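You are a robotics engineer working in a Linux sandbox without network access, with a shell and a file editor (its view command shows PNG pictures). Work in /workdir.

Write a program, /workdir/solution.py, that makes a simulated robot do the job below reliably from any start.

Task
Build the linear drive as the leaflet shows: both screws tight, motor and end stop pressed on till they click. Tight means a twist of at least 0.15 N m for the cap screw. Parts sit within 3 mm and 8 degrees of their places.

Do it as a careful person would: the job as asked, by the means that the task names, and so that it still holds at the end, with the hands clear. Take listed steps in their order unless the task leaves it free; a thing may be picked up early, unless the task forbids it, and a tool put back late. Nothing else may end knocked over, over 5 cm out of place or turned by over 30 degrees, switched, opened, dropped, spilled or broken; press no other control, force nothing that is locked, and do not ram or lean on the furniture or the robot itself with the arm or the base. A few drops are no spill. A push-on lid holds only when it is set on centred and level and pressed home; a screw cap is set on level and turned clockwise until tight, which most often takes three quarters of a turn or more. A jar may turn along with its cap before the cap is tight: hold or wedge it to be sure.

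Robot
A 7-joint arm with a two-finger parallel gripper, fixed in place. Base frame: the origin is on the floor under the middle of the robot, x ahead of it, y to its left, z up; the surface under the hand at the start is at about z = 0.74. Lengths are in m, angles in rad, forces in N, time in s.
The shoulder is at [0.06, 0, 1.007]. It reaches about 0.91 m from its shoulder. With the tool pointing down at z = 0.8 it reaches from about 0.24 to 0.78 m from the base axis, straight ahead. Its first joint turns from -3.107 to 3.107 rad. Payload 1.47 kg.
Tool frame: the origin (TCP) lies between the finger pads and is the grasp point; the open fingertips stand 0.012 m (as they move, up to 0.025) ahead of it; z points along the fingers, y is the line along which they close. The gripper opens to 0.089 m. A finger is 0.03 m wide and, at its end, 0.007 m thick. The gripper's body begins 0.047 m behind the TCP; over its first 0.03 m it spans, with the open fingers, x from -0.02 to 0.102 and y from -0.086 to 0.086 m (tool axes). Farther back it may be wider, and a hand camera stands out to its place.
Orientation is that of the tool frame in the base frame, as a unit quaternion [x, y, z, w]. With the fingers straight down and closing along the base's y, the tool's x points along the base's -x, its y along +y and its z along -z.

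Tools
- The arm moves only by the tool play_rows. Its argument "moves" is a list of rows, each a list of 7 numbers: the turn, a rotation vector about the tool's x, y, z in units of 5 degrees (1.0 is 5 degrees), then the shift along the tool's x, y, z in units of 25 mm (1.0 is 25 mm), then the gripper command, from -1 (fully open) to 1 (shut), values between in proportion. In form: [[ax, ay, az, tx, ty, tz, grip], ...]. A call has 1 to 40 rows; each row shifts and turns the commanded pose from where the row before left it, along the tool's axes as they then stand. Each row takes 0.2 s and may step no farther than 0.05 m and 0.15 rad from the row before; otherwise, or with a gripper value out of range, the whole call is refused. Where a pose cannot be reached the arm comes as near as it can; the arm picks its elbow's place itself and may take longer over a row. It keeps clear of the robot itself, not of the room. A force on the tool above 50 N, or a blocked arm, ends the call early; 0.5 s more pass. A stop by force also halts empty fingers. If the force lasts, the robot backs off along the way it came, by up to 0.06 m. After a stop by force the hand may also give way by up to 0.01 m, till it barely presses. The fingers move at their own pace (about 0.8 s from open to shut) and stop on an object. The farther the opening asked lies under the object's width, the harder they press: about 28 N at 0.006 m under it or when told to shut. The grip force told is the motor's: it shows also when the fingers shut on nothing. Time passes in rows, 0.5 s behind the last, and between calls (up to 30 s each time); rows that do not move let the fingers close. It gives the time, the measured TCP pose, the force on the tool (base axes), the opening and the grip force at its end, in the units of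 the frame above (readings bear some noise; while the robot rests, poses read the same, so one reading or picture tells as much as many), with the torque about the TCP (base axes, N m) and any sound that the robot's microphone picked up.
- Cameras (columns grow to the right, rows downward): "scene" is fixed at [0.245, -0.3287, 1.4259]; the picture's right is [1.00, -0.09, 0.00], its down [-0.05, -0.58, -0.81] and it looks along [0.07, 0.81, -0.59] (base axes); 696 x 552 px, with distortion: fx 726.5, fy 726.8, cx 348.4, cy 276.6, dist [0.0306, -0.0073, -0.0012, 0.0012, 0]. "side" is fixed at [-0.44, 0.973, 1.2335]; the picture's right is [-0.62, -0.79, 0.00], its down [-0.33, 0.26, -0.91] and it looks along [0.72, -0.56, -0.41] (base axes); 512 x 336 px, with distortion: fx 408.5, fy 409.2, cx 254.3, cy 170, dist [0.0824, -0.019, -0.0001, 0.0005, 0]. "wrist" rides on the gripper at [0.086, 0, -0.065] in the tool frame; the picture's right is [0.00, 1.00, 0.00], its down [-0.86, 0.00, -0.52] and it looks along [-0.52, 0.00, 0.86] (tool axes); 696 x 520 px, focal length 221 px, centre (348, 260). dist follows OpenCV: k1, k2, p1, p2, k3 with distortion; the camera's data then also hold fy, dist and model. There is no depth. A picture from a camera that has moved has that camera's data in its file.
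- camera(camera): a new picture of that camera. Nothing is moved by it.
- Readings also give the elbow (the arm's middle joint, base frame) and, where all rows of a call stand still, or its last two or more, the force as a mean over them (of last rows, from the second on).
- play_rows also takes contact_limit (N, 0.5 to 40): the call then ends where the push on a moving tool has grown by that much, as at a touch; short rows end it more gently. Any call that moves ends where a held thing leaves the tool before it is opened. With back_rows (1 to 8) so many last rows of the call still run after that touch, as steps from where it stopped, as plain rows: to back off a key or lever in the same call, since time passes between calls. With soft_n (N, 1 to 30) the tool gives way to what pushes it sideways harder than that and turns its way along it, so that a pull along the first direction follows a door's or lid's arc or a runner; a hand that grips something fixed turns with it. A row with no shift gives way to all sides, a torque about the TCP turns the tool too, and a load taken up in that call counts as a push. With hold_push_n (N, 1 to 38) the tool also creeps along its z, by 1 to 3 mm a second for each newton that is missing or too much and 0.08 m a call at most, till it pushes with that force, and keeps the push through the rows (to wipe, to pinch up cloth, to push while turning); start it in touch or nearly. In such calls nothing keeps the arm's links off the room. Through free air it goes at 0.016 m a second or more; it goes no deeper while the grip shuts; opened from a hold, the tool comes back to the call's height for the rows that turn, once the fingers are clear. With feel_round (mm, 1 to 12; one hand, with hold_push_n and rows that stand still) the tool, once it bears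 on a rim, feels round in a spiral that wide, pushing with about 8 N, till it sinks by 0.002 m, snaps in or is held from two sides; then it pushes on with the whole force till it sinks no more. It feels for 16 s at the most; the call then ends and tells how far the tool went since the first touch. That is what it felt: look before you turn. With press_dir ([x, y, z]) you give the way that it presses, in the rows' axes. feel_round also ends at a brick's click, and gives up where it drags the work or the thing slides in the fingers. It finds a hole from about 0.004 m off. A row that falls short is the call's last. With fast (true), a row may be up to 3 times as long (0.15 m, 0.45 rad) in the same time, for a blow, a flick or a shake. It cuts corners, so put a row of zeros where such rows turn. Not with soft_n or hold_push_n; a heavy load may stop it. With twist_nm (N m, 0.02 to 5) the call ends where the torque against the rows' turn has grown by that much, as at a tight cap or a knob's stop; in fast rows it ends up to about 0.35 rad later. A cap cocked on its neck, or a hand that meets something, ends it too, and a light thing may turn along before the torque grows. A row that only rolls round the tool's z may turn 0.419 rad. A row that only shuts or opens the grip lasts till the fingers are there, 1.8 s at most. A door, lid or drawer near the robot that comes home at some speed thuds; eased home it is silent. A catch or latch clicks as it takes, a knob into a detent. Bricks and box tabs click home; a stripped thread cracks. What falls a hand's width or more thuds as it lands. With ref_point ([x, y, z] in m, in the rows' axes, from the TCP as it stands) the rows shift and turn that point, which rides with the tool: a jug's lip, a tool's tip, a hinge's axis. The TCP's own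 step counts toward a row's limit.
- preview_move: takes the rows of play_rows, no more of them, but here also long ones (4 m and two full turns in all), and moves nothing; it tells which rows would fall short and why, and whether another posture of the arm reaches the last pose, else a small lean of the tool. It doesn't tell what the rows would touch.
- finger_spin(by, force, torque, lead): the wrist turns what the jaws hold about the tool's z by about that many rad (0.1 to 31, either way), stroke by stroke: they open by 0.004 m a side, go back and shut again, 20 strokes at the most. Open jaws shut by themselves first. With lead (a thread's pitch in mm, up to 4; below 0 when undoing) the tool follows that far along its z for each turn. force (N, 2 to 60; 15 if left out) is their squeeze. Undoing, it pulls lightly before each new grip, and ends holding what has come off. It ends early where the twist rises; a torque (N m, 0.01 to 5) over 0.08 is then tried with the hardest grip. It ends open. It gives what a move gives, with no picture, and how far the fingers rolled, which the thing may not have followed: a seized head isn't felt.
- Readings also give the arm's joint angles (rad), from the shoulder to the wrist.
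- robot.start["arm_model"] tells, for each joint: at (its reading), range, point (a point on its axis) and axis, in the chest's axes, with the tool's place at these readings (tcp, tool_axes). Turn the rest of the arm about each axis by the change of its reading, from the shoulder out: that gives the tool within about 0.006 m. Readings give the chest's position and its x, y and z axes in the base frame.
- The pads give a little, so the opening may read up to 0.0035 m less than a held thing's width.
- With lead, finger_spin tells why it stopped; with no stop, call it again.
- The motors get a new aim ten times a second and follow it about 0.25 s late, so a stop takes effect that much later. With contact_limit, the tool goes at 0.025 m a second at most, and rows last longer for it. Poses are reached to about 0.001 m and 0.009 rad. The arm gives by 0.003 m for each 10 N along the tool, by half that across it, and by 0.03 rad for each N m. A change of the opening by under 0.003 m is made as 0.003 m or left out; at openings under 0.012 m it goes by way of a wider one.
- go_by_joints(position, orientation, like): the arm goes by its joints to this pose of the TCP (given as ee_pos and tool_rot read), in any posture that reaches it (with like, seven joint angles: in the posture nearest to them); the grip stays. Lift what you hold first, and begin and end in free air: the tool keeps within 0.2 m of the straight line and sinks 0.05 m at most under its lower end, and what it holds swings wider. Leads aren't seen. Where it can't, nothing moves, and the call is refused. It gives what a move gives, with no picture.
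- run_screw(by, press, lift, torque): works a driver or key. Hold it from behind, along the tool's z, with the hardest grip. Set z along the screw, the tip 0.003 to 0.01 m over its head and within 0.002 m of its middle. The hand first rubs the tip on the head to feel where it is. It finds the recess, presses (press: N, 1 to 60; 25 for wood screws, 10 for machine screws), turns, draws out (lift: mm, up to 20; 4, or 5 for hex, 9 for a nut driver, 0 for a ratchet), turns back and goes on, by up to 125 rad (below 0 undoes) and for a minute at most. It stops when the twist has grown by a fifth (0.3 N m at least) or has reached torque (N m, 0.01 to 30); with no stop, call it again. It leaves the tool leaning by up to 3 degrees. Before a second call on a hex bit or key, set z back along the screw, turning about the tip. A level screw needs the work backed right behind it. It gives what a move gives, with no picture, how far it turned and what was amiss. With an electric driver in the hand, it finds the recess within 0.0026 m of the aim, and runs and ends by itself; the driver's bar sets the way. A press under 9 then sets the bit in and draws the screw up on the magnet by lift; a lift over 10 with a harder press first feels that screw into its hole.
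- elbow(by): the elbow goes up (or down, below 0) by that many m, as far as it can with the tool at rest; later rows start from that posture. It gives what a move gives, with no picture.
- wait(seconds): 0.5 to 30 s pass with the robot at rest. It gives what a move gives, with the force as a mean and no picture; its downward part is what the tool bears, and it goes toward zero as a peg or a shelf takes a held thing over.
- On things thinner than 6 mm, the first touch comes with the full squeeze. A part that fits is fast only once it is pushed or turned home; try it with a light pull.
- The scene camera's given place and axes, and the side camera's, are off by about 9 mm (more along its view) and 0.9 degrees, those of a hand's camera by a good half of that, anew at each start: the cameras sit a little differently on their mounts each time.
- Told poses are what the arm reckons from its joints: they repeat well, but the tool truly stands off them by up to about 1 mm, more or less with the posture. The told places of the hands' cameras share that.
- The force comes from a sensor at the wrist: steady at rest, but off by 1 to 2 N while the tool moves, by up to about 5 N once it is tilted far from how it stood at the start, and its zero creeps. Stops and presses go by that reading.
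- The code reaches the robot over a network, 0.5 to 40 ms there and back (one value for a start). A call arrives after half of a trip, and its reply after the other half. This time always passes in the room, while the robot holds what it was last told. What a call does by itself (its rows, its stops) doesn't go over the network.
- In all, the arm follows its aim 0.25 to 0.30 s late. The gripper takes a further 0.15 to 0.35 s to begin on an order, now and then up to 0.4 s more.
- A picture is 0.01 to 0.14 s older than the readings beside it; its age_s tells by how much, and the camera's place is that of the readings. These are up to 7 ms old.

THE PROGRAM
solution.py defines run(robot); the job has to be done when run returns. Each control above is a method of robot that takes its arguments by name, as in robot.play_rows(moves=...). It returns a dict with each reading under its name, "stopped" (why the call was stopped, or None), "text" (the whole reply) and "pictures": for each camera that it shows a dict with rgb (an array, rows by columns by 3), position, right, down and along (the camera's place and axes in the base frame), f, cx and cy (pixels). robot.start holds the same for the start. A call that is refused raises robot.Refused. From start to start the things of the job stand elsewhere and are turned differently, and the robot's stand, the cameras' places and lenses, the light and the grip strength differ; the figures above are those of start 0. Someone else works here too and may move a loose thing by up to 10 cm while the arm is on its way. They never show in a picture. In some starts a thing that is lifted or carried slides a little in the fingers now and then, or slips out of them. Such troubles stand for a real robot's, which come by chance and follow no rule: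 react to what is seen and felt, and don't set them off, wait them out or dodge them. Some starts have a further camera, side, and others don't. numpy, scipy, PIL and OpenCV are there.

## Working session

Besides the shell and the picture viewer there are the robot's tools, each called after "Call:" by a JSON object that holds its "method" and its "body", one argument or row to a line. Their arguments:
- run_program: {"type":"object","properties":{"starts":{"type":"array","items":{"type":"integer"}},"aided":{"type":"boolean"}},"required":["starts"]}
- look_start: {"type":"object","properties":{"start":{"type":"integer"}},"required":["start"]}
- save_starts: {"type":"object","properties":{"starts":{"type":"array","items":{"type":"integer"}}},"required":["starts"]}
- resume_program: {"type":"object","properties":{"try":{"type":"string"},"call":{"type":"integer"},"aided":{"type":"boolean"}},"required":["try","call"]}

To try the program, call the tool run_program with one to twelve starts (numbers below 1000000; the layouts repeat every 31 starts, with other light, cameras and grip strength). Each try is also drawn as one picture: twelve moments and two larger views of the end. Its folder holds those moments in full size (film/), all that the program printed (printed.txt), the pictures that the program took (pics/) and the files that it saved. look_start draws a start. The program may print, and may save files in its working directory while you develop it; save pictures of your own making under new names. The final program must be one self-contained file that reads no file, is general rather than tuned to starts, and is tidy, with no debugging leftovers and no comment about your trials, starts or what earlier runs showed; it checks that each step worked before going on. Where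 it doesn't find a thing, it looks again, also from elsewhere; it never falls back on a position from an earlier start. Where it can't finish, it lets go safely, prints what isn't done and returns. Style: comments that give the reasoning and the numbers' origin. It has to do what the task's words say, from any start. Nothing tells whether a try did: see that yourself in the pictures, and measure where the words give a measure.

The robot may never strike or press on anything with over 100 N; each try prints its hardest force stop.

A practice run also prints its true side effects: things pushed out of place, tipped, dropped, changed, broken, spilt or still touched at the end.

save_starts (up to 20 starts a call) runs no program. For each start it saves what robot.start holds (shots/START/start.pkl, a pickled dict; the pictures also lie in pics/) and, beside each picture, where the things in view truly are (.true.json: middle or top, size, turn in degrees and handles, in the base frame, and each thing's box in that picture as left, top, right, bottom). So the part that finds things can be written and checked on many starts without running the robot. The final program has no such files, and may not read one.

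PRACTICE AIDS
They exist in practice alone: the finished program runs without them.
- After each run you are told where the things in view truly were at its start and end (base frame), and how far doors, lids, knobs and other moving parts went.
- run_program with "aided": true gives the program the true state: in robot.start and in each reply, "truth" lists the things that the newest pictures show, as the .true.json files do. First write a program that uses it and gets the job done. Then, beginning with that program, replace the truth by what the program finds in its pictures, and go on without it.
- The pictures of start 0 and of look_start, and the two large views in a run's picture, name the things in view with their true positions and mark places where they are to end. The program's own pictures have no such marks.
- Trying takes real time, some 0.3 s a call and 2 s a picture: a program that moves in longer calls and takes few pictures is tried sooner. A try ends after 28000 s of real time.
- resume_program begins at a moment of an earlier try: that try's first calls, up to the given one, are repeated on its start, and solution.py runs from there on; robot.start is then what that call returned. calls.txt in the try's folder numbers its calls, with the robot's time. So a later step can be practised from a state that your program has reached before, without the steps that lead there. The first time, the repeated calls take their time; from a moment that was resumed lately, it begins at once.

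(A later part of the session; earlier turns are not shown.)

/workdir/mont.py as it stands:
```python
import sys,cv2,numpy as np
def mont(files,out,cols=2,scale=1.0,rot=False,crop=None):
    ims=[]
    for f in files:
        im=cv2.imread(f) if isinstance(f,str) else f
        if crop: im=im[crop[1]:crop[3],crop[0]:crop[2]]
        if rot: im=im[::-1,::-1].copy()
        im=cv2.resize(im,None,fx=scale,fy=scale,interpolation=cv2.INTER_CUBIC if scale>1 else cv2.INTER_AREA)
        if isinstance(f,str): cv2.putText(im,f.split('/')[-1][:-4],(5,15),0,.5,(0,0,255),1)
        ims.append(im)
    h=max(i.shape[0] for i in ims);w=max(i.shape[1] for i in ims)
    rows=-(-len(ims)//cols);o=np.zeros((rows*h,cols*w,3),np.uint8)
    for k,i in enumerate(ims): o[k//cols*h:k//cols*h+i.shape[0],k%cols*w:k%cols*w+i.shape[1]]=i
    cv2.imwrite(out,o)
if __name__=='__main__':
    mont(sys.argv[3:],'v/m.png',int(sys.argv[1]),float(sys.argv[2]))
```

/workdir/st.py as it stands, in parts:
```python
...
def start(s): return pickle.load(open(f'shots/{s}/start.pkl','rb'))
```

View /workdir/v/a.png

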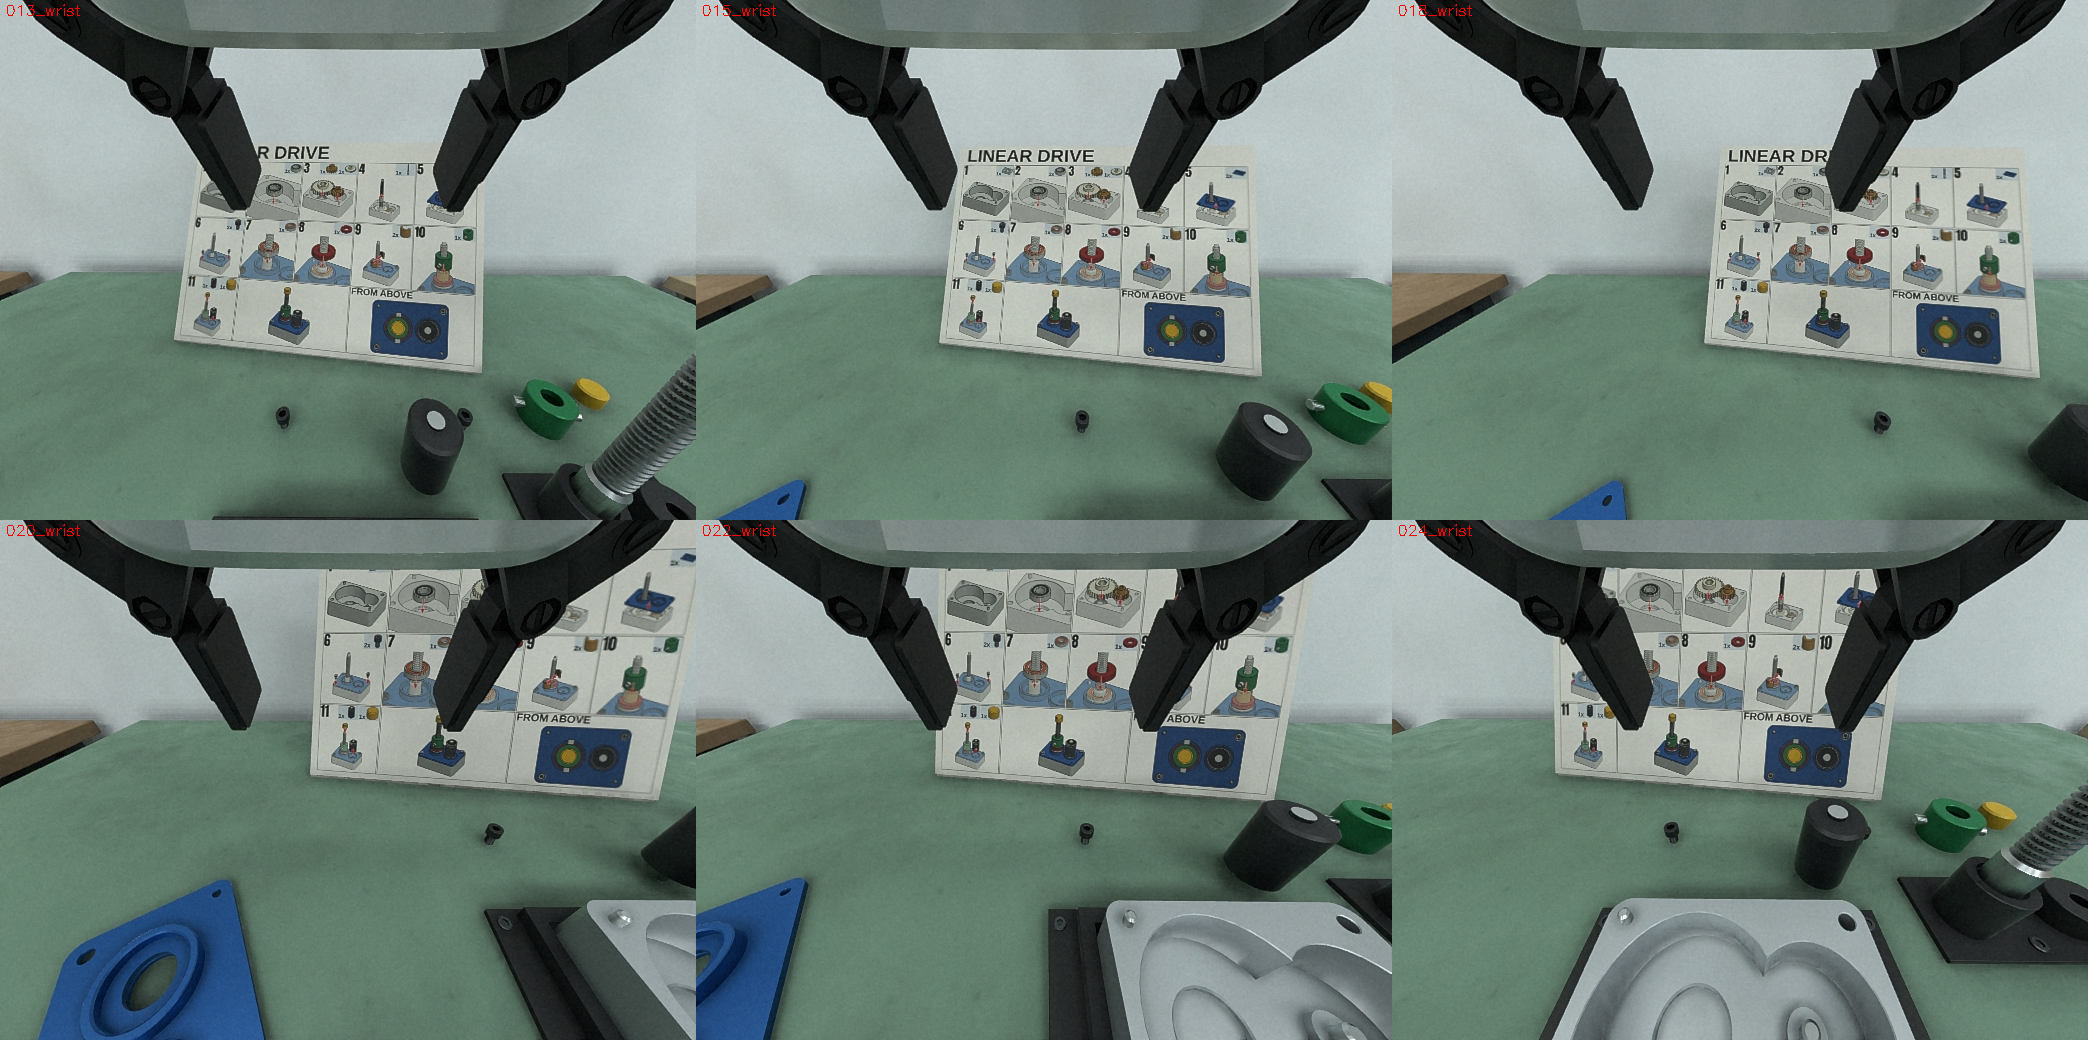

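View /workdir/v/b.png

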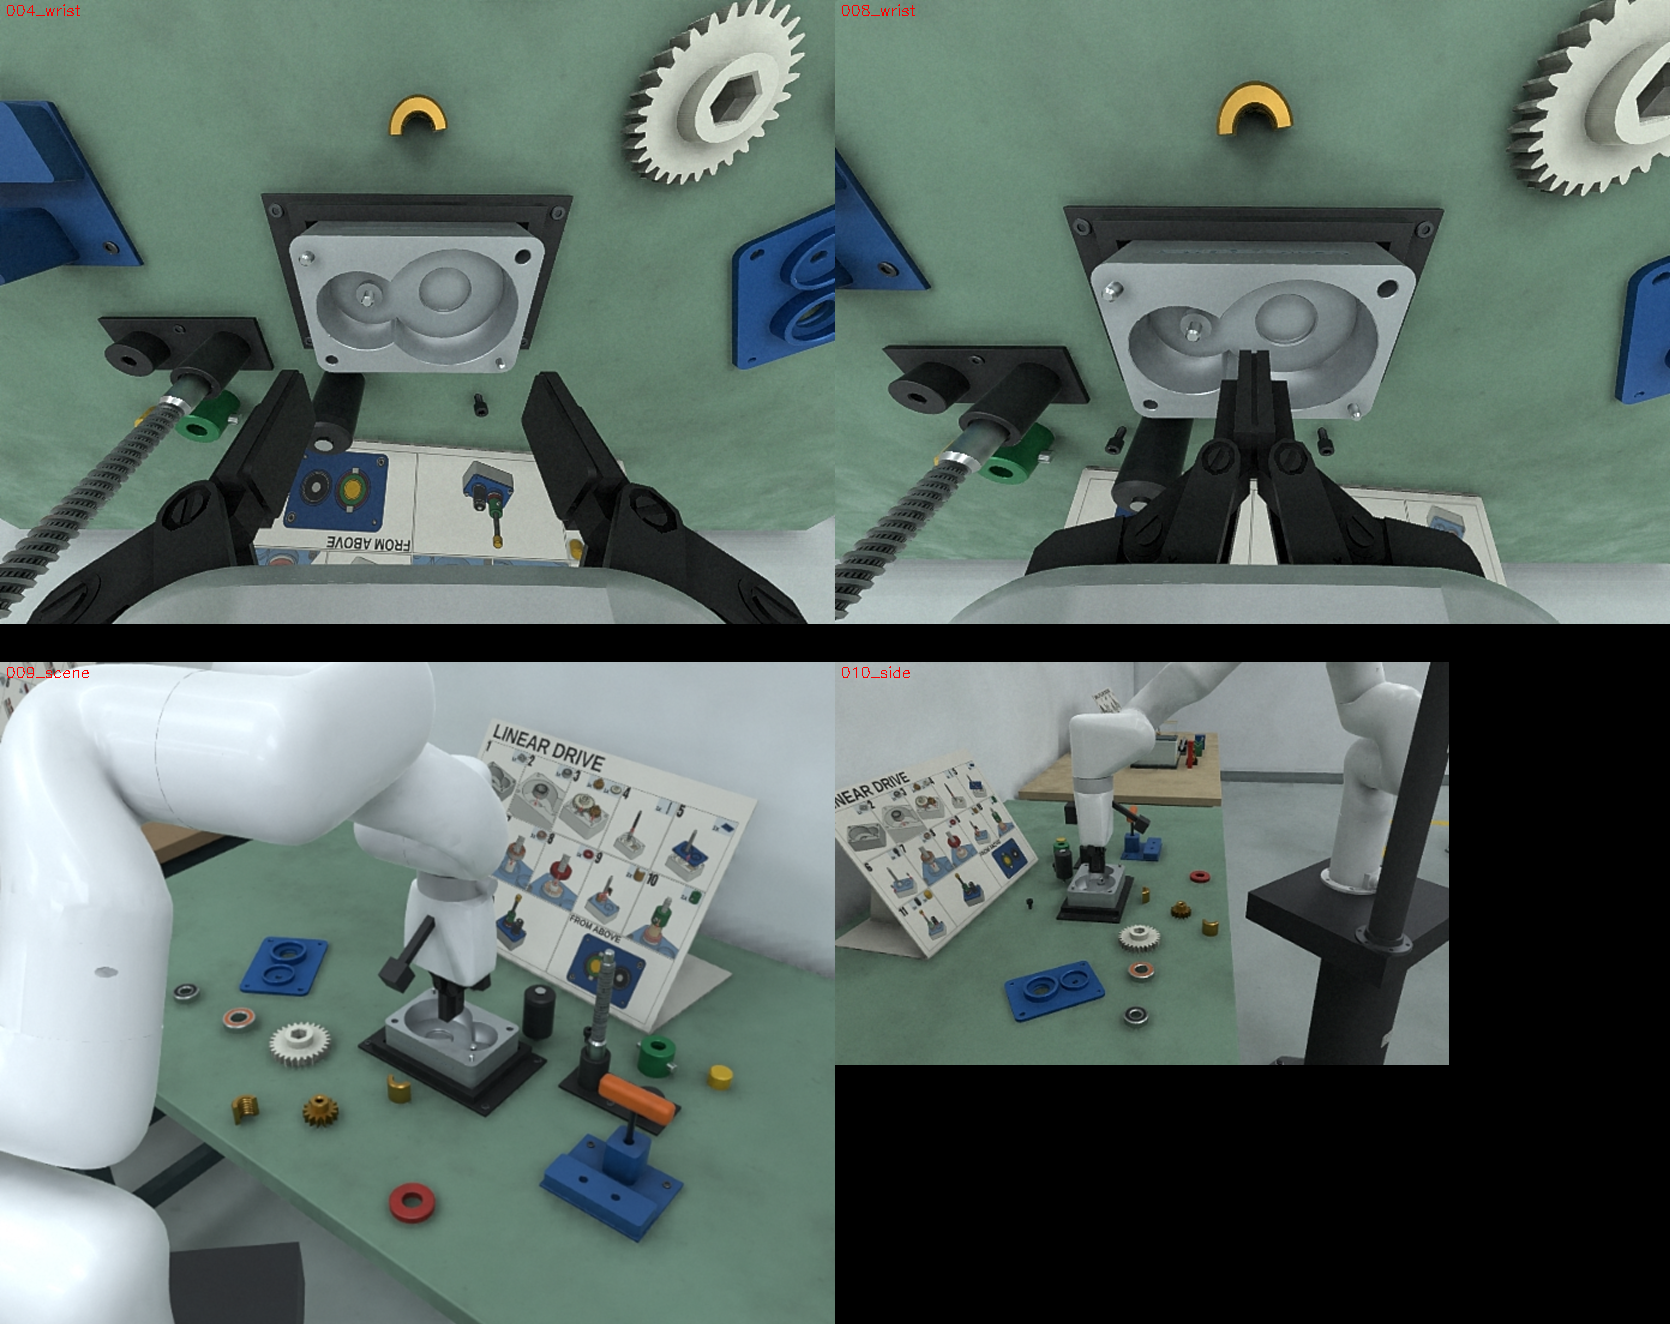

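```bash
cd /workdir; cat > dev0.py <<'E'
import numpy as np, os, time, sys, pickle
from scipy.spatial.transform import Rotation as Rot
np.set_printoptions(precision=4,suppress=True,linewidth=200)
def down(yaw, tilt=0.0):
    x=np.array([np.cos(yaw),np.sin(yaw),0]);z=np.array([0,0,-1.]);R=np.c_[x,np.cross(z,x),z]
    return R@Rot.from_rotvec([0,tilt,0]).as_matrix()
class A:
    def __init__(s,r): s.r=r; s.last=r.start; s.g=-1; s.log=[]
    def pose(s): return np.array(s.last['ee_pos']),Rot.from_quat(s.last['tool_rot']).as_matrix()
    def go(s,p,R,g=None,v=True,**k):
        if g is not None: s.g=g
        p0,R0=s.pose(); p=np.array(p)
        rv=Rot.from_matrix(R0.T@R).as_rotvec()
        n=int(max(1,np.ceil(np.linalg.norm(p-p0)/.045),np.ceil(np.linalg.norm(rv)/.14)))
        rows=[];Rc=R0
        for i in range(n):
            rows.append([*(rv/n/np.radians(5)),*(Rc.T@(p-p0)/n/.025),s.g]); Rc=Rc@Rot.from_rotvec(rv/n).as_matrix()
        s.last=s.r.play_rows(moves=rows,**k)
        p1,R1=s.pose()
        if v: print('go',n,np.round((p1-p)*1000,2),np.round(Rot.from_matrix(R.T@R1).as_rotvec(),4),s.last['stopped'],s.last['joint angles'])
    def pic(s,tag='',c='wrist'):
        d=s.r.camera(camera=c)['pictures'][c]
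        s.log.append(dict(tag=tag,cam=c,pic=d,rd={k:v for k,v in s.last.items() if k!='pictures'}))
        return d
    def save(s): pickle.dump(s.log,open('log.pkl','wb'))
E
cat > solution.py <<'E'
import sys; sys.path.insert(0,'/workdir')
from dev0 import *
def run(robot):
    a=A(robot)
    H=np.array([.339,.481,0]);ya=np.radians(-45)
    ex=np.array([np.cos(ya),np.sin(ya),0]);ey=np.array([-np.sin(ya),np.cos(ya),0]);ez=np.array([0,0,1.])
    P=lambda x,y,z:H+x*ex+y*ey+z*ez
    y0=ya-np.pi/2
    a.go(P(0,0,1.0),down(y0))
    def rd(t): print(t,a.last['time_s'],a.last['ee_pos'],a.last['tool_rot'],a.last['ft_force'],a.last['joint angles'])
    rd('arr')
    for i in range(3):
        a.last=robot.wait(seconds=.5);rd('wait')
    for i in range(3):
        a.last=robot.play_rows(moves=[[0,0,0,0,0,0,-1]]);rd('zero')
    for st in (.0002,-.0002,.0005,-.0005):
      for i in range(4):
        a.last=robot.play_rows(moves=[[0,0,0,0,0,st/.025,-1]]);rd('z%g'%st)
    for st in (.0003,-.0003):
      for i in range(4):
        a.last=robot.play_rows(moves=[[0,0,0,0,st/.025,0,-1]]);rd('y%g'%st)
    for x in (.02,-.07,-.16):
        a.go(P(x,0.27,.95),down(y0,-.5),v=0); a.pic('leaf')
    for x in (-.16,-.07,.02):
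        a.go(P(x,0.21,.86),down(y0,-.4),v=0); a.pic('leaf')
    a.go(P(0,0.0,1.0),down(y0),-1)
    a.save()
E
```

```text
(no output)
```

```bash
cd /workdir; python3 -c "
import json,numpy as np
d='runs/003_start0/pics/'
def ray(f,u,v):
    c=json.load(open(d+f+'.json'));return np.array(c['position']),np.array(c['along'])+np.array(c['right'])*(u-c['cx'])/c['f']+np.array(c['down'])*(v-c['cy'])/c['f']
def tri(obs):
    A=np.zeros((3,3));b=np.zeros(3)
    for f,u,v in obs:
        o,r=ray(f,695-u,519-v);r/=np.linalg.norm(r);M=np.eye(3)-np.outer(r,r);A+=M;b+=M@o
    p=np.linalg.solve(A,b)-[.339,.481,0];c=.7071;return np.round([c*p[0]-c*p[1],c*p[0]+c*p[1],p[2]],3)
print(tri([('013_wrist',174,341),('018_wrist',1705-1392,343)]),tri([('013_wrist',482,373),('018_wrist',2040-1392,378)]))
print(tri([('015_wrist',964-696,146),('018_wrist',1724-1392,146)]),tri([('013_wrist',484,147),('018_wrist',2024-1392,148)]))
"
```

```text
[-0.249  0.231  0.744] [0.166 0.18  0.742]
[-0.225  0.383  1.003] [0.186 0.329 0.998]
```

Call:
{"method": "run_program", "body": {
  "starts": [0]
}}

```text
start 0: the program ran to its end; ended at 36 s after 44 calls; force stops 0; side effects: none; picture: runs/004_start0/film.png
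truly, at the start (base frame, m): small black ball bearing middle [0.001, 0.637, 0.745], turned -68.0 degrees; white gear wheel middle [0.156, 0.513, 0.751], turned -1.0 degrees; brass pinion middle [0.182, 0.39, 0.752], turned -76.0 degrees; short threaded spindle middle [0.495, 0.41, 0.835], turned -45.0 degrees; blue housing cover middle [0.13, 0.697, 0.748], turned -103.0 degrees; large orange ball bearing middle [0.077, 0.569, 0.746], turned -134.0 degrees; red buffer ring middle [0.274, 0.251, 0.745], turned 35.0 degrees; bronze half nut middle [0.097, 0.397, 0.753], turned 125.0 degrees; bronze half nut middle [0.269, 0.409, 0.753], turned -129.0 degrees; green nut carriage middle [0.576, 0.434, 0.757], turned -151.0 degrees; cap screw middle [0.384, 0.613, 0.75], turned 138.0 degrees; cap screw middle [0.509, 0.488, 0.75], turned -147.0 degrees; yellow end stop middle [0.641, 0.4, 0.749], turned -142.0 degrees; black motor middle [0.448, 0.499, 0.778], turned 179.0 degrees; gear housing middle [0.339, 0.481, 0.77], turned -45.0 degrees; tee handled hex key middle [0.495, 0.276, 0.798], turned -45.0 degrees
truly, at the end (base frame, m): small black ball bearing middle [0.001, 0.637, 0.745], turned -68.0 degrees; white gear wheel middle [0.156, 0.513, 0.751], turned -1.0 degrees; brass pinion middle [0.182, 0.39, 0.752], turned -76.0 degrees; short threaded spindle middle [0.495, 0.41, 0.835], turned -45.0 degrees; blue housing cover middle [0.13, 0.697, 0.748], turned -103.0 degrees; large orange ball bearing middle [0.077, 0.569, 0.746], turned -134.0 degrees; red buffer ring middle [0.274, 0.251, 0.745], turned 35.0 degrees; bronze half nut middle [0.097, 0.397, 0.753], turned 125.0 degrees; bronze half nut middle [0.269, 0.409, 0.753], turned -129.0 degrees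; green nut carriage middle [0.576, 0.434, 0.757], turned -151.0 degrees; cap screw middle [0.384, 0.613, 0.75], turned 138.0 degrees; cap screw middle [0.509, 0.488, 0.75], turned -147.0 degrees; yellow end stop middle [0.641, 0.4, 0.749], turned -142.0 degrees; black motor middle [0.448, 0.499, 0.778], turned 179.0 degrees; gear housing middle [0.339, 0.481, 0.77], turned -45.0 degrees; tee handled hex key middle [0.495, 0.276, 0.798], turned -45.0 degrees
0.2, 0.1, -0.6] [1.129, 0.276, -0.099, 1.6, 0.031, 1.267, -2.899]
z-0.0002 12.9 [0.3387, 0.4808, 0.9995] [-0.381, 0.925, 0.002, -0.001] [-0.1, 0.3, -0.2] [1.129, 0.276, -0.099, 1.6, 0.031, 1.267, -2.899]
z0.0005 13.6 [0.3387, 0.4808, 0.9995] [-0.381, 0.925, 0.002, -0.001] [-0.2, 0.3, -0.1] [1.129, 0.276, -0.099, 1.6, 0.031, 1.267, -2.899]
z0.0005 14.4 [0.339, 0.4809, 0.9985] [-0.381, 0.925, 0.002, -0.001] [-0.3, 0.3, -0.1] [1.129, 0.276, -0.099, 1.604, 0.031, 1.264, -2.899]
z0.0005 15.1 [0.3389, 0.4808, 0.9985] [-0.381, 0.925, 0.002, -0.001] [-0.2, 0.4, -0.2] [1.129, 0.276, -0.099, 1.604, 0.031, 1.264, -2.899]
z0.0005 15.8 [0.3389, 0.481, 0.9975] [-0.381, 0.925, 0.002, -0.001] [-0.2, 0.3, -0.4] [1.129, 0.276, -0.099, 1.606, 0.031, 1.26, -2.899]
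z-0.0005 16.6 [0.3388, 0.4809, 0.9984] [-0.381, 0.925, 0.002, -0.001] [-0.2, 0.3, 0.0] [1.129, 0.276, -0.099, 1.604, 0.031, 1.264, -2.899]
z-0.0005 17.3 [0.3388, 0.4809, 0.9985] [-0.381, 0.925, 0.002, -0.001] [0.0, 0.2, -0.3] [1.129, 0.276, -0.099, 1.604, 0.031, 1.264, -2.899]
z-0.0005 18.0 [0.3388, 0.4808, 0.9994] [-0.381, 0.925, 0.002, -0.001] [0.1, 0.4, 0.0] [1.129, 0.274, -0.099, 1.6, 0.031, 1.267, -2.899]
z-0.0005 18.8 [0.3388, 0.4808, 0.9994] [-0.381, 0.925, 0.002, -0.001] [0.0, 0.4, -0.1] [1.129, 0.276, -0.099, 1.6, 0.031, 1.265, -2.899]
y0.0003 19.5 [0.3388, 0.4808, 0.9993] [-0.381, 0.925, 0.002, -0.001] [0.2, 0.4, -0.1] [1.129, 0.276, -0.099, 1.6, 0.031, 1.267, -2.899]
y0.0003 20.2 [0.3389, 0.4808, 0.9993] [-0.381, 0.925, 0.002, -0.001] [0.1, 0.2, 0.1] [1.129, 0.276, -0.099, 1.6, 0.031, 1.267, -2.899]
y0.0003 21.0 [0.338, 0.4816, 0.9997] [-0.381, 0.925, 0.002, -0.001] [0.1, 0.2, -0.2] [1.129, 0.274, -0.098, 1.6, 0.031, 1.267, -2.897]
y0.0003 21.7 [0.338, 0.4814, 0.9994] [-0.381, 0.925, 0.002, -0.001] [0.1, 0.1, 0.0] [1.129, 0.276, -0.098, 1.6, 0.031, 1.267, -2.897]
y-0.0003 22.4 [0.338, 0.4814, 0.9995] [-0.381, 0.925, 0.002, -0.001] [-0.1, 0.0, 0.0] [1.129, 0.276, -0.098, 1.6, 0.031, 1.267, -2.897]
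y-0.0003 23.2 [0.338, 0.4814, 0.9995] [-0.381, 0.925, 0.002, -0.001] [0.0, 0.2, -0.1] [1.129, 0.276, -0.098, 1.6, 0.031, 1.267, -2.897]
y-0.0003 23.9 [0.3391, 0.4812, 0.9996] [-0.381, 0.925, 0.002, -0.001] [0.0, -0.1, -0.1] [1.127, 0.276, -0.098, 1.599, 0.031, 1.267, -2.899]
y-0.0003 24.6 [0.339, 0.4813, 0.9997] [-0.381, 0.925, 0.002, -0.001] [0.0, -0.1, 0.0] [1.127, 0.276, -0.098, 1.599, 0.031, 1.267, -2.899]
go 6 [-1.4  0.1 -1.3] [-0.0029 -0.0034 -0.0005] None [1.054, 0.271, -0.009, 1.609, 0.003, 1.26, -2.883]
```

```bash
cd /workdir; head -17 runs/004_start0/printed.txt; python3 -c "
from mont import *
import glob
f=sorted(glob.glob('runs/004_start0/pics/*wrist.png'))[1:]
mont([f[0],f[2],f[3],f[5]],'v/a.png',2,1.6,True,(30,60,666,480))
"
```

```text
go 6 [ 0.   0.8 -0.1] [-0.0034  0.0029 -0.0005] None [1.129, 0.279, -0.099, 1.593, 0.033, 1.272, -2.902]
arr 1.8 [0.339, 0.4818, 0.9999] [-0.383, 0.924, 0.001, -0.002] [0.1, 0.5, -0.7] [1.129, 0.279, -0.099, 1.593, 0.033, 1.272, -2.902]
wait 2.8 [0.3389, 0.4808, 0.9996] [-0.381, 0.925, 0.002, -0.001] [0.1, 0.3, -0.3] [1.129, 0.274, -0.099, 1.6, 0.031, 1.267, -2.899]
wait 3.8 [0.3389, 0.4808, 0.9996] [-0.381, 0.925, 0.002, -0.001] [0.0, 0.6, -0.1] [1.129, 0.276, -0.099, 1.6, 0.031, 1.267, -2.899]
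wait 4.8 [0.3389, 0.4808, 0.9996] [-0.381, 0.925, 0.002, -0.001] [0.3, 0.4, -0.4] [1.129, 0.276, -0.099, 1.6, 0.031, 1.267, -2.899]
zero 5.6 [0.3389, 0.4808, 0.9996] [-0.381, 0.925, 0.002, -0.001] [0.1, 0.5, -0.2] [1.129, 0.276, -0.099, 1.6, 0.031, 1.267, -2.899]
zero 6.3 [0.3389, 0.4808, 0.9996] [-0.381, 0.925, 0.002, -0.001] [0.1, 0.4, -0.3] [1.129, 0.276, -0.099, 1.6, 0.031, 1.267, -2.899]
zero 7.0 [0.3389, 0.4808, 0.9996] [-0.381, 0.925, 0.002, -0.001] [0.2, 0.6, -0.2] [1.129, 0.276, -0.099, 1.6, 0.031, 1.267, -2.899]
z0.0002 7.8 [0.3389, 0.4808, 0.9996] [-0.381, 0.925, 0.002, -0.001] [0.0, 0.4, -0.3] [1.129, 0.276, -0.099, 1.6, 0.031, 1.267, -2.899]
z0.0002 8.5 [0.3389, 0.4808, 0.9996] [-0.381, 0.925, 0.002, -0.001] [-0.1, 0.4, -0.3] [1.129, 0.276, -0.099, 1.6, 0.031, 1.267, -2.899]
z0.0002 9.2 [0.3389, 0.4808, 0.9996] [-0.381, 0.925, 0.002, -0.001] [0.1, 0.3, -0.2] [1.129, 0.276, -0.099, 1.6, 0.031, 1.267, -2.899]
z0.0002 10.0 [0.3388, 0.481, 0.9988] [-0.381, 0.925, 0.002, -0.001] [0.1, 0.2, -0.8] [1.129, 0.276, -0.099, 1.602, 0.031, 1.264, -2.899]
z-0.0002 10.7 [0.3387, 0.4808, 0.9994] [-0.381, 0.925, 0.002, -0.001] [0.0, 0.3, -0.3] [1.129, 0.276, -0.099, 1.6, 0.031, 1.267, -2.899]
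z-0.0002 11.4 [0.3388, 0.4808, 0.9996] [-0.381, 0.925, 0.002, -0.001] [-0.2, 0.3, -0.1] [1.129, 0.276, -0.099, 1.6, 0.031, 1.267, -2.899]
z-0.0002 12.2 [0.3387, 0.4808, 0.9995] [-0.381, 0.925, 0.002, -0.001] [-0.2, 0.1, -0.6] [1.129, 0.276, -0.099, 1.6, 0.031, 1.267, -2.899]
z-0.0002 12.9 [0.3387, 0.4808, 0.9995] [-0.381, 0.925, 0.002, -0.001] [-0.1, 0.3, -0.2] [1.129, 0.276, -0.099, 1.6, 0.031, 1.267, -2.899]
z0.0005 13.6 [0.3387, 0.4808, 0.9995] [-0.381, 0.925, 0.002, -0.001] [-0.2, 0.3, -0.1] [1.129, 0.276, -0.099, 1.6, 0.031, 1.267, -2.899]
```

View /workdir/v/a.png

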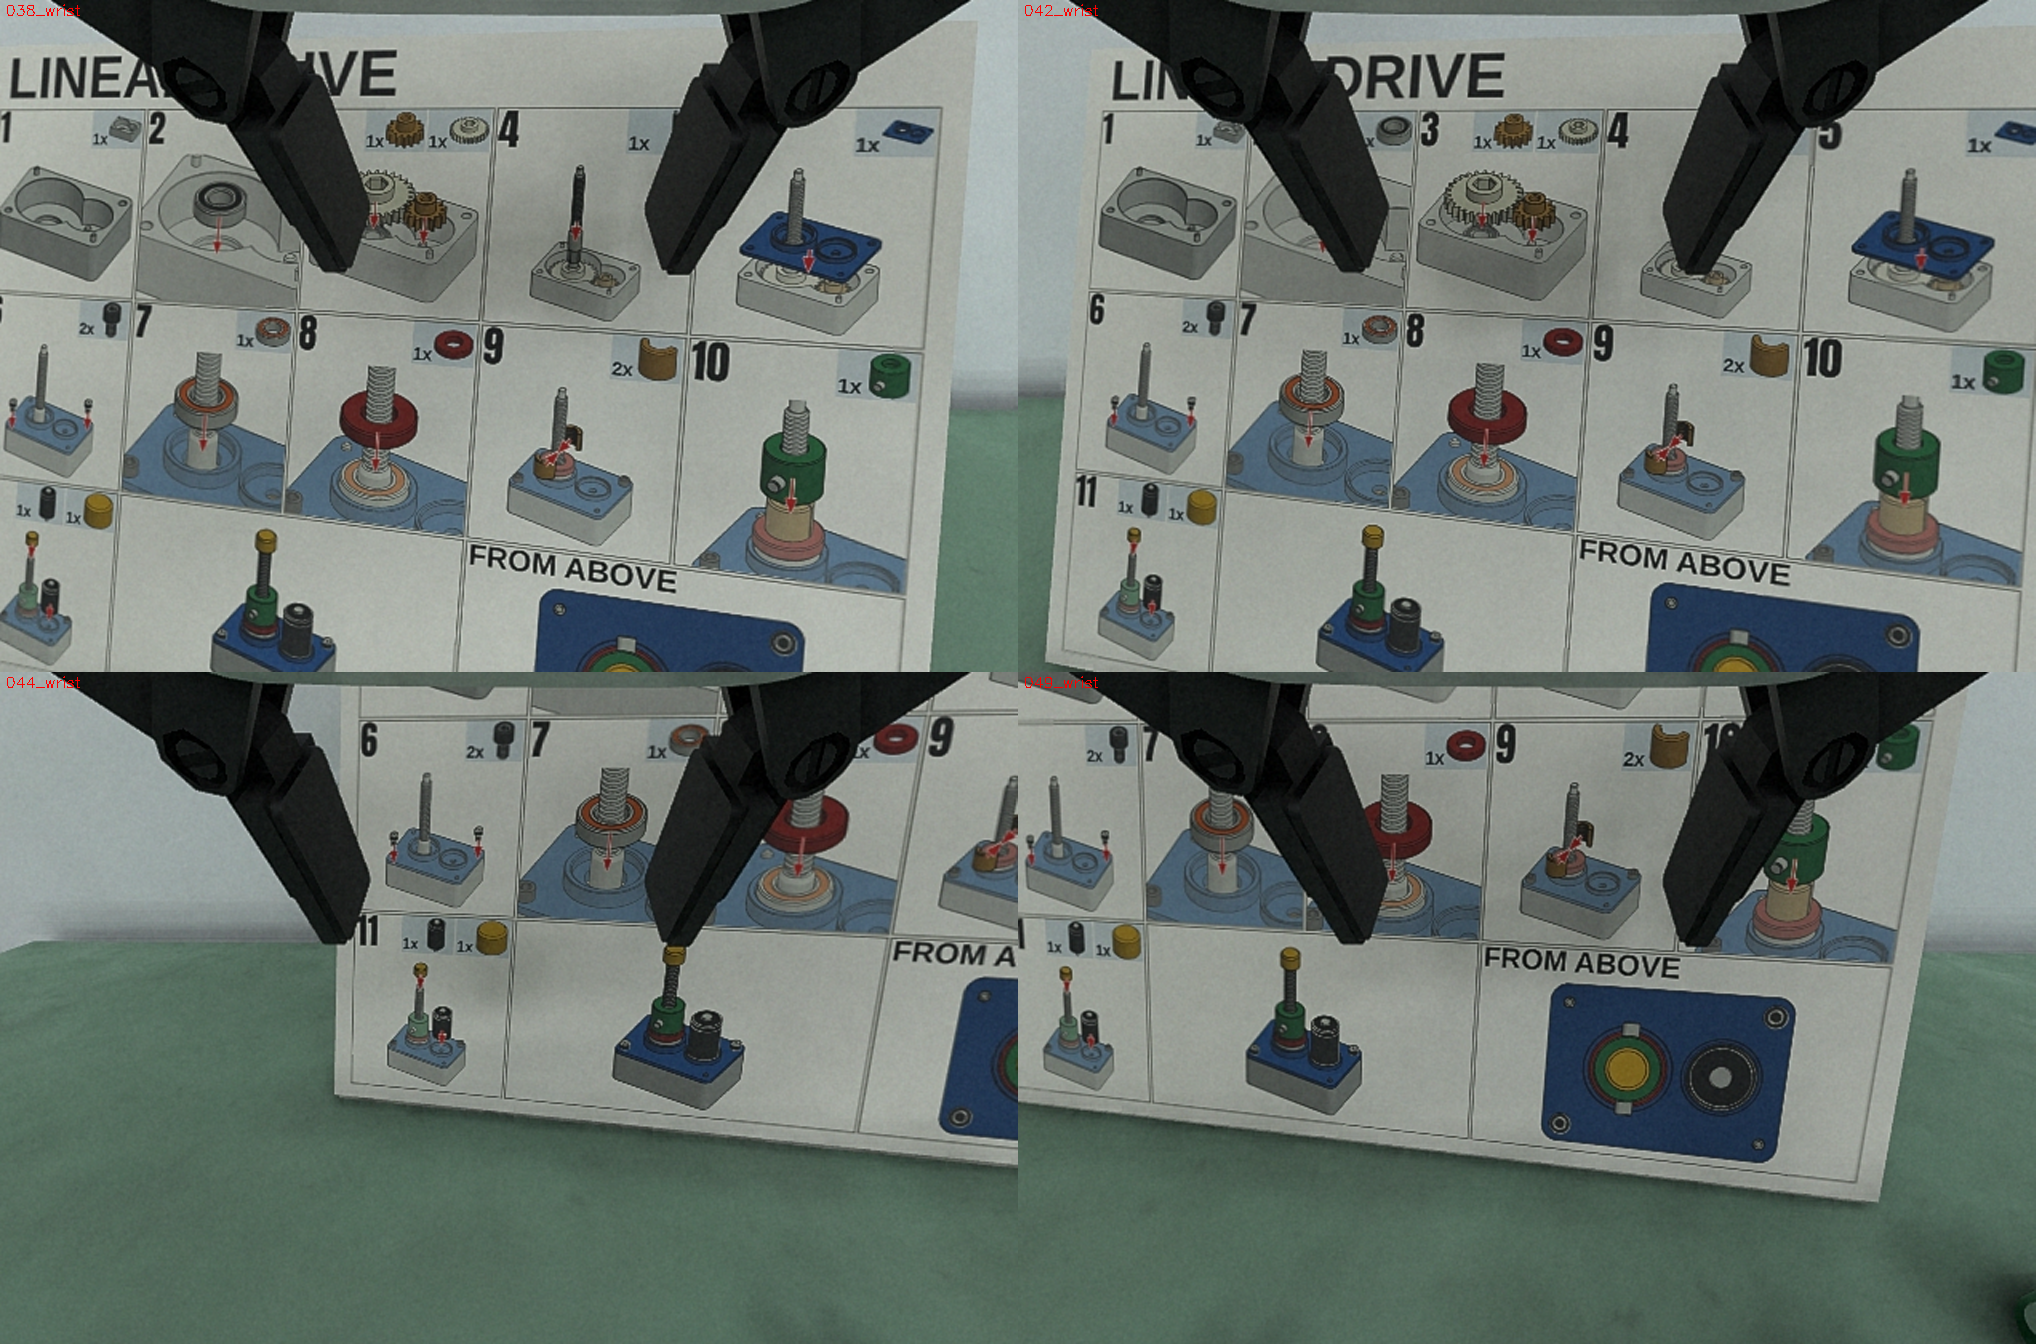

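```bash
cd /workdir
cat > dev0.py <<'E'
import numpy as np, os, time, sys, pickle
from scipy.spatial.transform import Rotation as Rot
np.set_printoptions(precision=4,suppress=True,linewidth=200)
wrap=lambda a:(a+np.pi)%(2*np.pi)-np.pi
def down(yaw, tilt=0.0):
    x=np.array([np.cos(yaw),np.sin(yaw),0]);z=np.array([0,0,-1.]);R=np.c_[x,np.cross(z,x),z]
    return R@Rot.from_rotvec([0,tilt,0]).as_matrix()
az=lambda p:np.arctan2(p[1],p[0]-.06)
class A:
    def __init__(s,r):
        s.r=r; s.last=r.start; s.g=-1; s.log=[]; s.sync()
    def pose(s): return np.array(s.last['ee_pos']),Rot.from_quat(s.last['tool_rot']).as_matrix()
    def sync(s):
        s.p,s.R=s.pose()
        y=s.R[:,1]; s.yaw=np.arctan2(y[0],-y[1])
        s.yaw=az(s.p)+wrap(s.yaw-az(s.p))
        h=np.array([np.cos(s.yaw),np.sin(s.yaw),0]); s.tilt=np.arctan2(s.R[:,2]@h,-s.R[2,2])
    def go(s,p,yaw=None,tilt=None,g=None,v=False,still=1,step=.045,raw=False,**k):
        if g is not None: s.g=g
        p=np.array(p,float)
        yaw=s.yaw if yaw is None else (yaw if raw else az(p)+wrap(yaw-az(p))); tilt=s.tilt if tilt is None else tilt
        n=int(max(1,np.ceil(np.linalg.norm(p-s.p)/step),np.ceil(np.hypot(yaw-s.yaw,tilt-s.tilt)/.13)))
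        rows=[];pc,Rc=s.p,s.R
        for i in range(1,n+1):
            f=i/n;pn=s.p+(p-s.p)*f;Rn=down(s.yaw+(yaw-s.yaw)*f,s.tilt+(tilt-s.tilt)*f)
            rows.append([*(Rot.from_matrix(Rc.T@Rn).as_rotvec()/np.radians(5)),*(Rc.T@(pn-pc)/.025),s.g]);pc,Rc=pn,Rn
        rows+=[[0]*6+[s.g]]*still
        while rows:
            s.last=s.r.play_rows(moves=rows[:40],**k);rows=rows[40:]
            if s.last['stopped']: break
        s.p,s.R,s.yaw,s.tilt=p,Rc,yaw,tilt
        p1,R1=s.pose();e=np.round((p1-p)*1000,2);er=np.round(Rot.from_matrix(Rc.T@R1).as_rotvec(),4)
        if v or s.last['stopped'] or np.linalg.norm(e)>2 or np.linalg.norm(er)>.015: print('go',n,e,er,s.last['stopped'],s.last['joint angles'],s.last['ft_force'])
        if s.last['stopped'] or np.linalg.norm(e)>3: s.sync()
    def pic(s,tag='',c='wrist'):
        d=s.r.camera(camera=c)['pictures'][c]
        s.log.append(dict(tag=tag,cam=c,pic=d,rd={k:v for k,v in s.last.items() if k!='pictures'}))
        return d
    def save(s): pickle.dump(s.log,open('log.pkl','wb'))
E
cat > solution.py <<'E'
import sys; sys.path.insert(0,'/workdir')
from dev0 import *
def run(robot):
    a=A(robot)
    T={}
    for t in robot.start['truth']: T.setdefault(t['name'],t)
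    def views(tag,c,top,rels,off=.045,h=.035,tilt=0):
        c=np.array(c)
        for i,r in enumerate(rels):
            yaw=az(c)+r;d=np.array([np.cos(yaw),np.sin(yaw),0])
            p=c-d*off;p[2]=top+h
            if i==0: a.go([*a.p[:2],.99],still=0); a.go([*p[:2],.99],yaw,tilt,still=0)
            else: a.go([*a.p[:2],max(a.p[2],.86)],still=0); a.go([*p[:2],max(p[2],.86)],yaw,tilt,still=0)
            a.go(p,yaw,tilt,still=2);a.pic(tag)
    a.g=1
    views('housing',T['gear housing']['centre'],.795,[-2.6,-1.7,-.8,0,.8,1.7,2.6],.045,.05)
    a.g=0.3
    for n,tag in (('small black ball bearing','black'),('large orange ball bearing','orange'),('white gear wheel','gear'),('brass pinion','pinion'),('bronze half nut','nut'),('red buffer ring','ring')):
        views(tag,T[n]['centre'],T[n]['foot_top_z'][1],[-1.5,0,1.5],.055,.03)
    views('cover',T['blue housing cover']['centre'],.756,[-1.5,0,.7],.055,.045)
    views('screw',T['cap screw']['centre'],.761,[0.3,1.2],.045,.075)
    views('motor',T['black motor']['centre'],.816,[-.3,.4],.045,.04)
    views('key',T['tee handled hex key']['centre'],.852,[-2.5,0.0,2.5],.045,.12)
    views('spindle',T['short threaded spindle']['centre'],.925,[-2.5,-1,.5,2.5],.03,.03)
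    a.go([*a.p[:2],1.0])
    a.go([.33,.10,1.05],0,0,g=0);a.pic('hand','scene')
    a.go([.33,.10,1.05],-np.pi/2,0,g=0.2);a.pic('hand','scene')
    a.go([.33,.10,1.05],-np.pi/2,0,g=-1,still=3);a.pic('hand','scene')
    a.save()
E
```

```text
(no output)
```

Call:
{"method": "run_program", "body": {
  "starts": [0],
  "aided": true
}}

```text
start 0: the program ran to its end; ended at 250 s after 163 calls; force stops 0; side effects: none; picture: runs/005_start0/film.png
truly, at the start (base frame, m): small black ball bearing middle [0.001, 0.637, 0.745], turned -68.0 degrees; white gear wheel middle [0.156, 0.513, 0.751], turned -1.0 degrees; brass pinion middle [0.182, 0.39, 0.752], turned -76.0 degrees; short threaded spindle middle [0.495, 0.41, 0.835], turned -45.0 degrees; blue housing cover middle [0.13, 0.697, 0.748], turned -103.0 degrees; large orange ball bearing middle [0.077, 0.569, 0.746], turned -134.0 degrees; red buffer ring middle [0.274, 0.251, 0.745], turned 35.0 degrees; bronze half nut middle [0.097, 0.397, 0.753], turned 125.0 degrees; bronze half nut middle [0.269, 0.409, 0.753], turned -129.0 degrees; green nut carriage middle [0.576, 0.434, 0.757], turned -151.0 degrees; cap screw middle [0.384, 0.613, 0.75], turned 138.0 degrees; cap screw middle [0.509, 0.488, 0.75], turned -147.0 degrees; yellow end stop middle [0.641, 0.4, 0.749], turned -142.0 degrees; black motor middle [0.448, 0.499, 0.778], turned 179.0 degrees; gear housing middle [0.339, 0.481, 0.77], turned -45.0 degrees; tee handled hex key middle [0.495, 0.276, 0.798], turned -45.0 degrees
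truly, at the end (base frame, m): small black ball bearing middle [0.001, 0.637, 0.745], turned -68.0 degrees; white gear wheel middle [0.156, 0.513, 0.751], turned -1.0 degrees; brass pinion middle [0.182, 0.39, 0.752], turned -76.0 degrees; short threaded spindle middle [0.495, 0.41, 0.835], turned -45.0 degrees; blue housing cover middle [0.13, 0.697, 0.748], turned -103.0 degrees; large orange ball bearing middle [0.077, 0.569, 0.746], turned -134.0 degrees; red buffer ring middle [0.274, 0.251, 0.745], turned 35.0 degrees; bronze half nut middle [0.097, 0.397, 0.753], turned 125.0 degrees; bronze half nut middle [0.269, 0.409, 0.753], turned -129.0 degrees; green nut carriage middle [0.576, 0.434, 0.757], turned -151.0 degrees; cap screw middle [0.384, 0.613, 0.75], turned 138.0 degrees; cap screw middle [0.509, 0.488, 0.75], turned -147.0 degrees; yellow end stop middle [0.641, 0.4, 0.749], turned -142.0 degrees; black motor middle [0.448, 0.499, 0.778], turned 179.0 degrees; tee handled hex key middle [0.495, 0.276, 0.798], turned -45.0 degrees
go 19 [  8.78 -16.01  -0.9 ] [ 0.      0.002  -0.0713] None [1.442, 1.035, 0.429, 0.426, -0.372, 1.714, 1.574] [0.0, 0.2, -0.6]
```

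```bash
cd /workdir; cp runs/005_start0/log.pkl geo.pkl; python3 -c "
from mont import *
import pickle
L=pickle.load(open('geo.pkl','rb'))
print([(i,l['tag']) for i,l in enumerate(L)])
g=lambda i:L[i]['pic']['rgb'][...,::-1].copy()
mont([g(i) for i in (0,3,7,10,13,16,19,22,25,28,30,35)],'v/a.png',4,1.3,False,(150,20,546,340))
mont([g(i) for i in (39,40,41)],'v/b.png',3,1)
"
```

```text
[(0, 'housing'), (1, 'housing'), (2, 'housing'), (3, 'housing'), (4, 'housing'), (5, 'housing'), (6, 'housing'), (7, 'black'), (8, 'black'), (9, 'black'), (10, 'orange'), (11, 'orange'), (12, 'orange'), (13, 'gear'), (14, 'gear'), (15, 'gear'), (16, 'pinion'), (17, 'pinion'), (18, 'pinion'), (19, 'nut'), (20, 'nut'), (21, 'nut'), (22, 'ring'), (23, 'ring'), (24, 'ring'), (25, 'cover'), (26, 'cover'), (27, 'cover'), (28, 'screw'), (29, 'screw'), (30, 'motor'), (31, 'motor'), (32, 'key'), (33, 'key'), (34, 'key'), (35, 'spindle'), (36, 'spindle'), (37, 'spindle'), (38, 'spindle'), (39, 'hand'), (40, 'hand'), (41, 'hand')]
```

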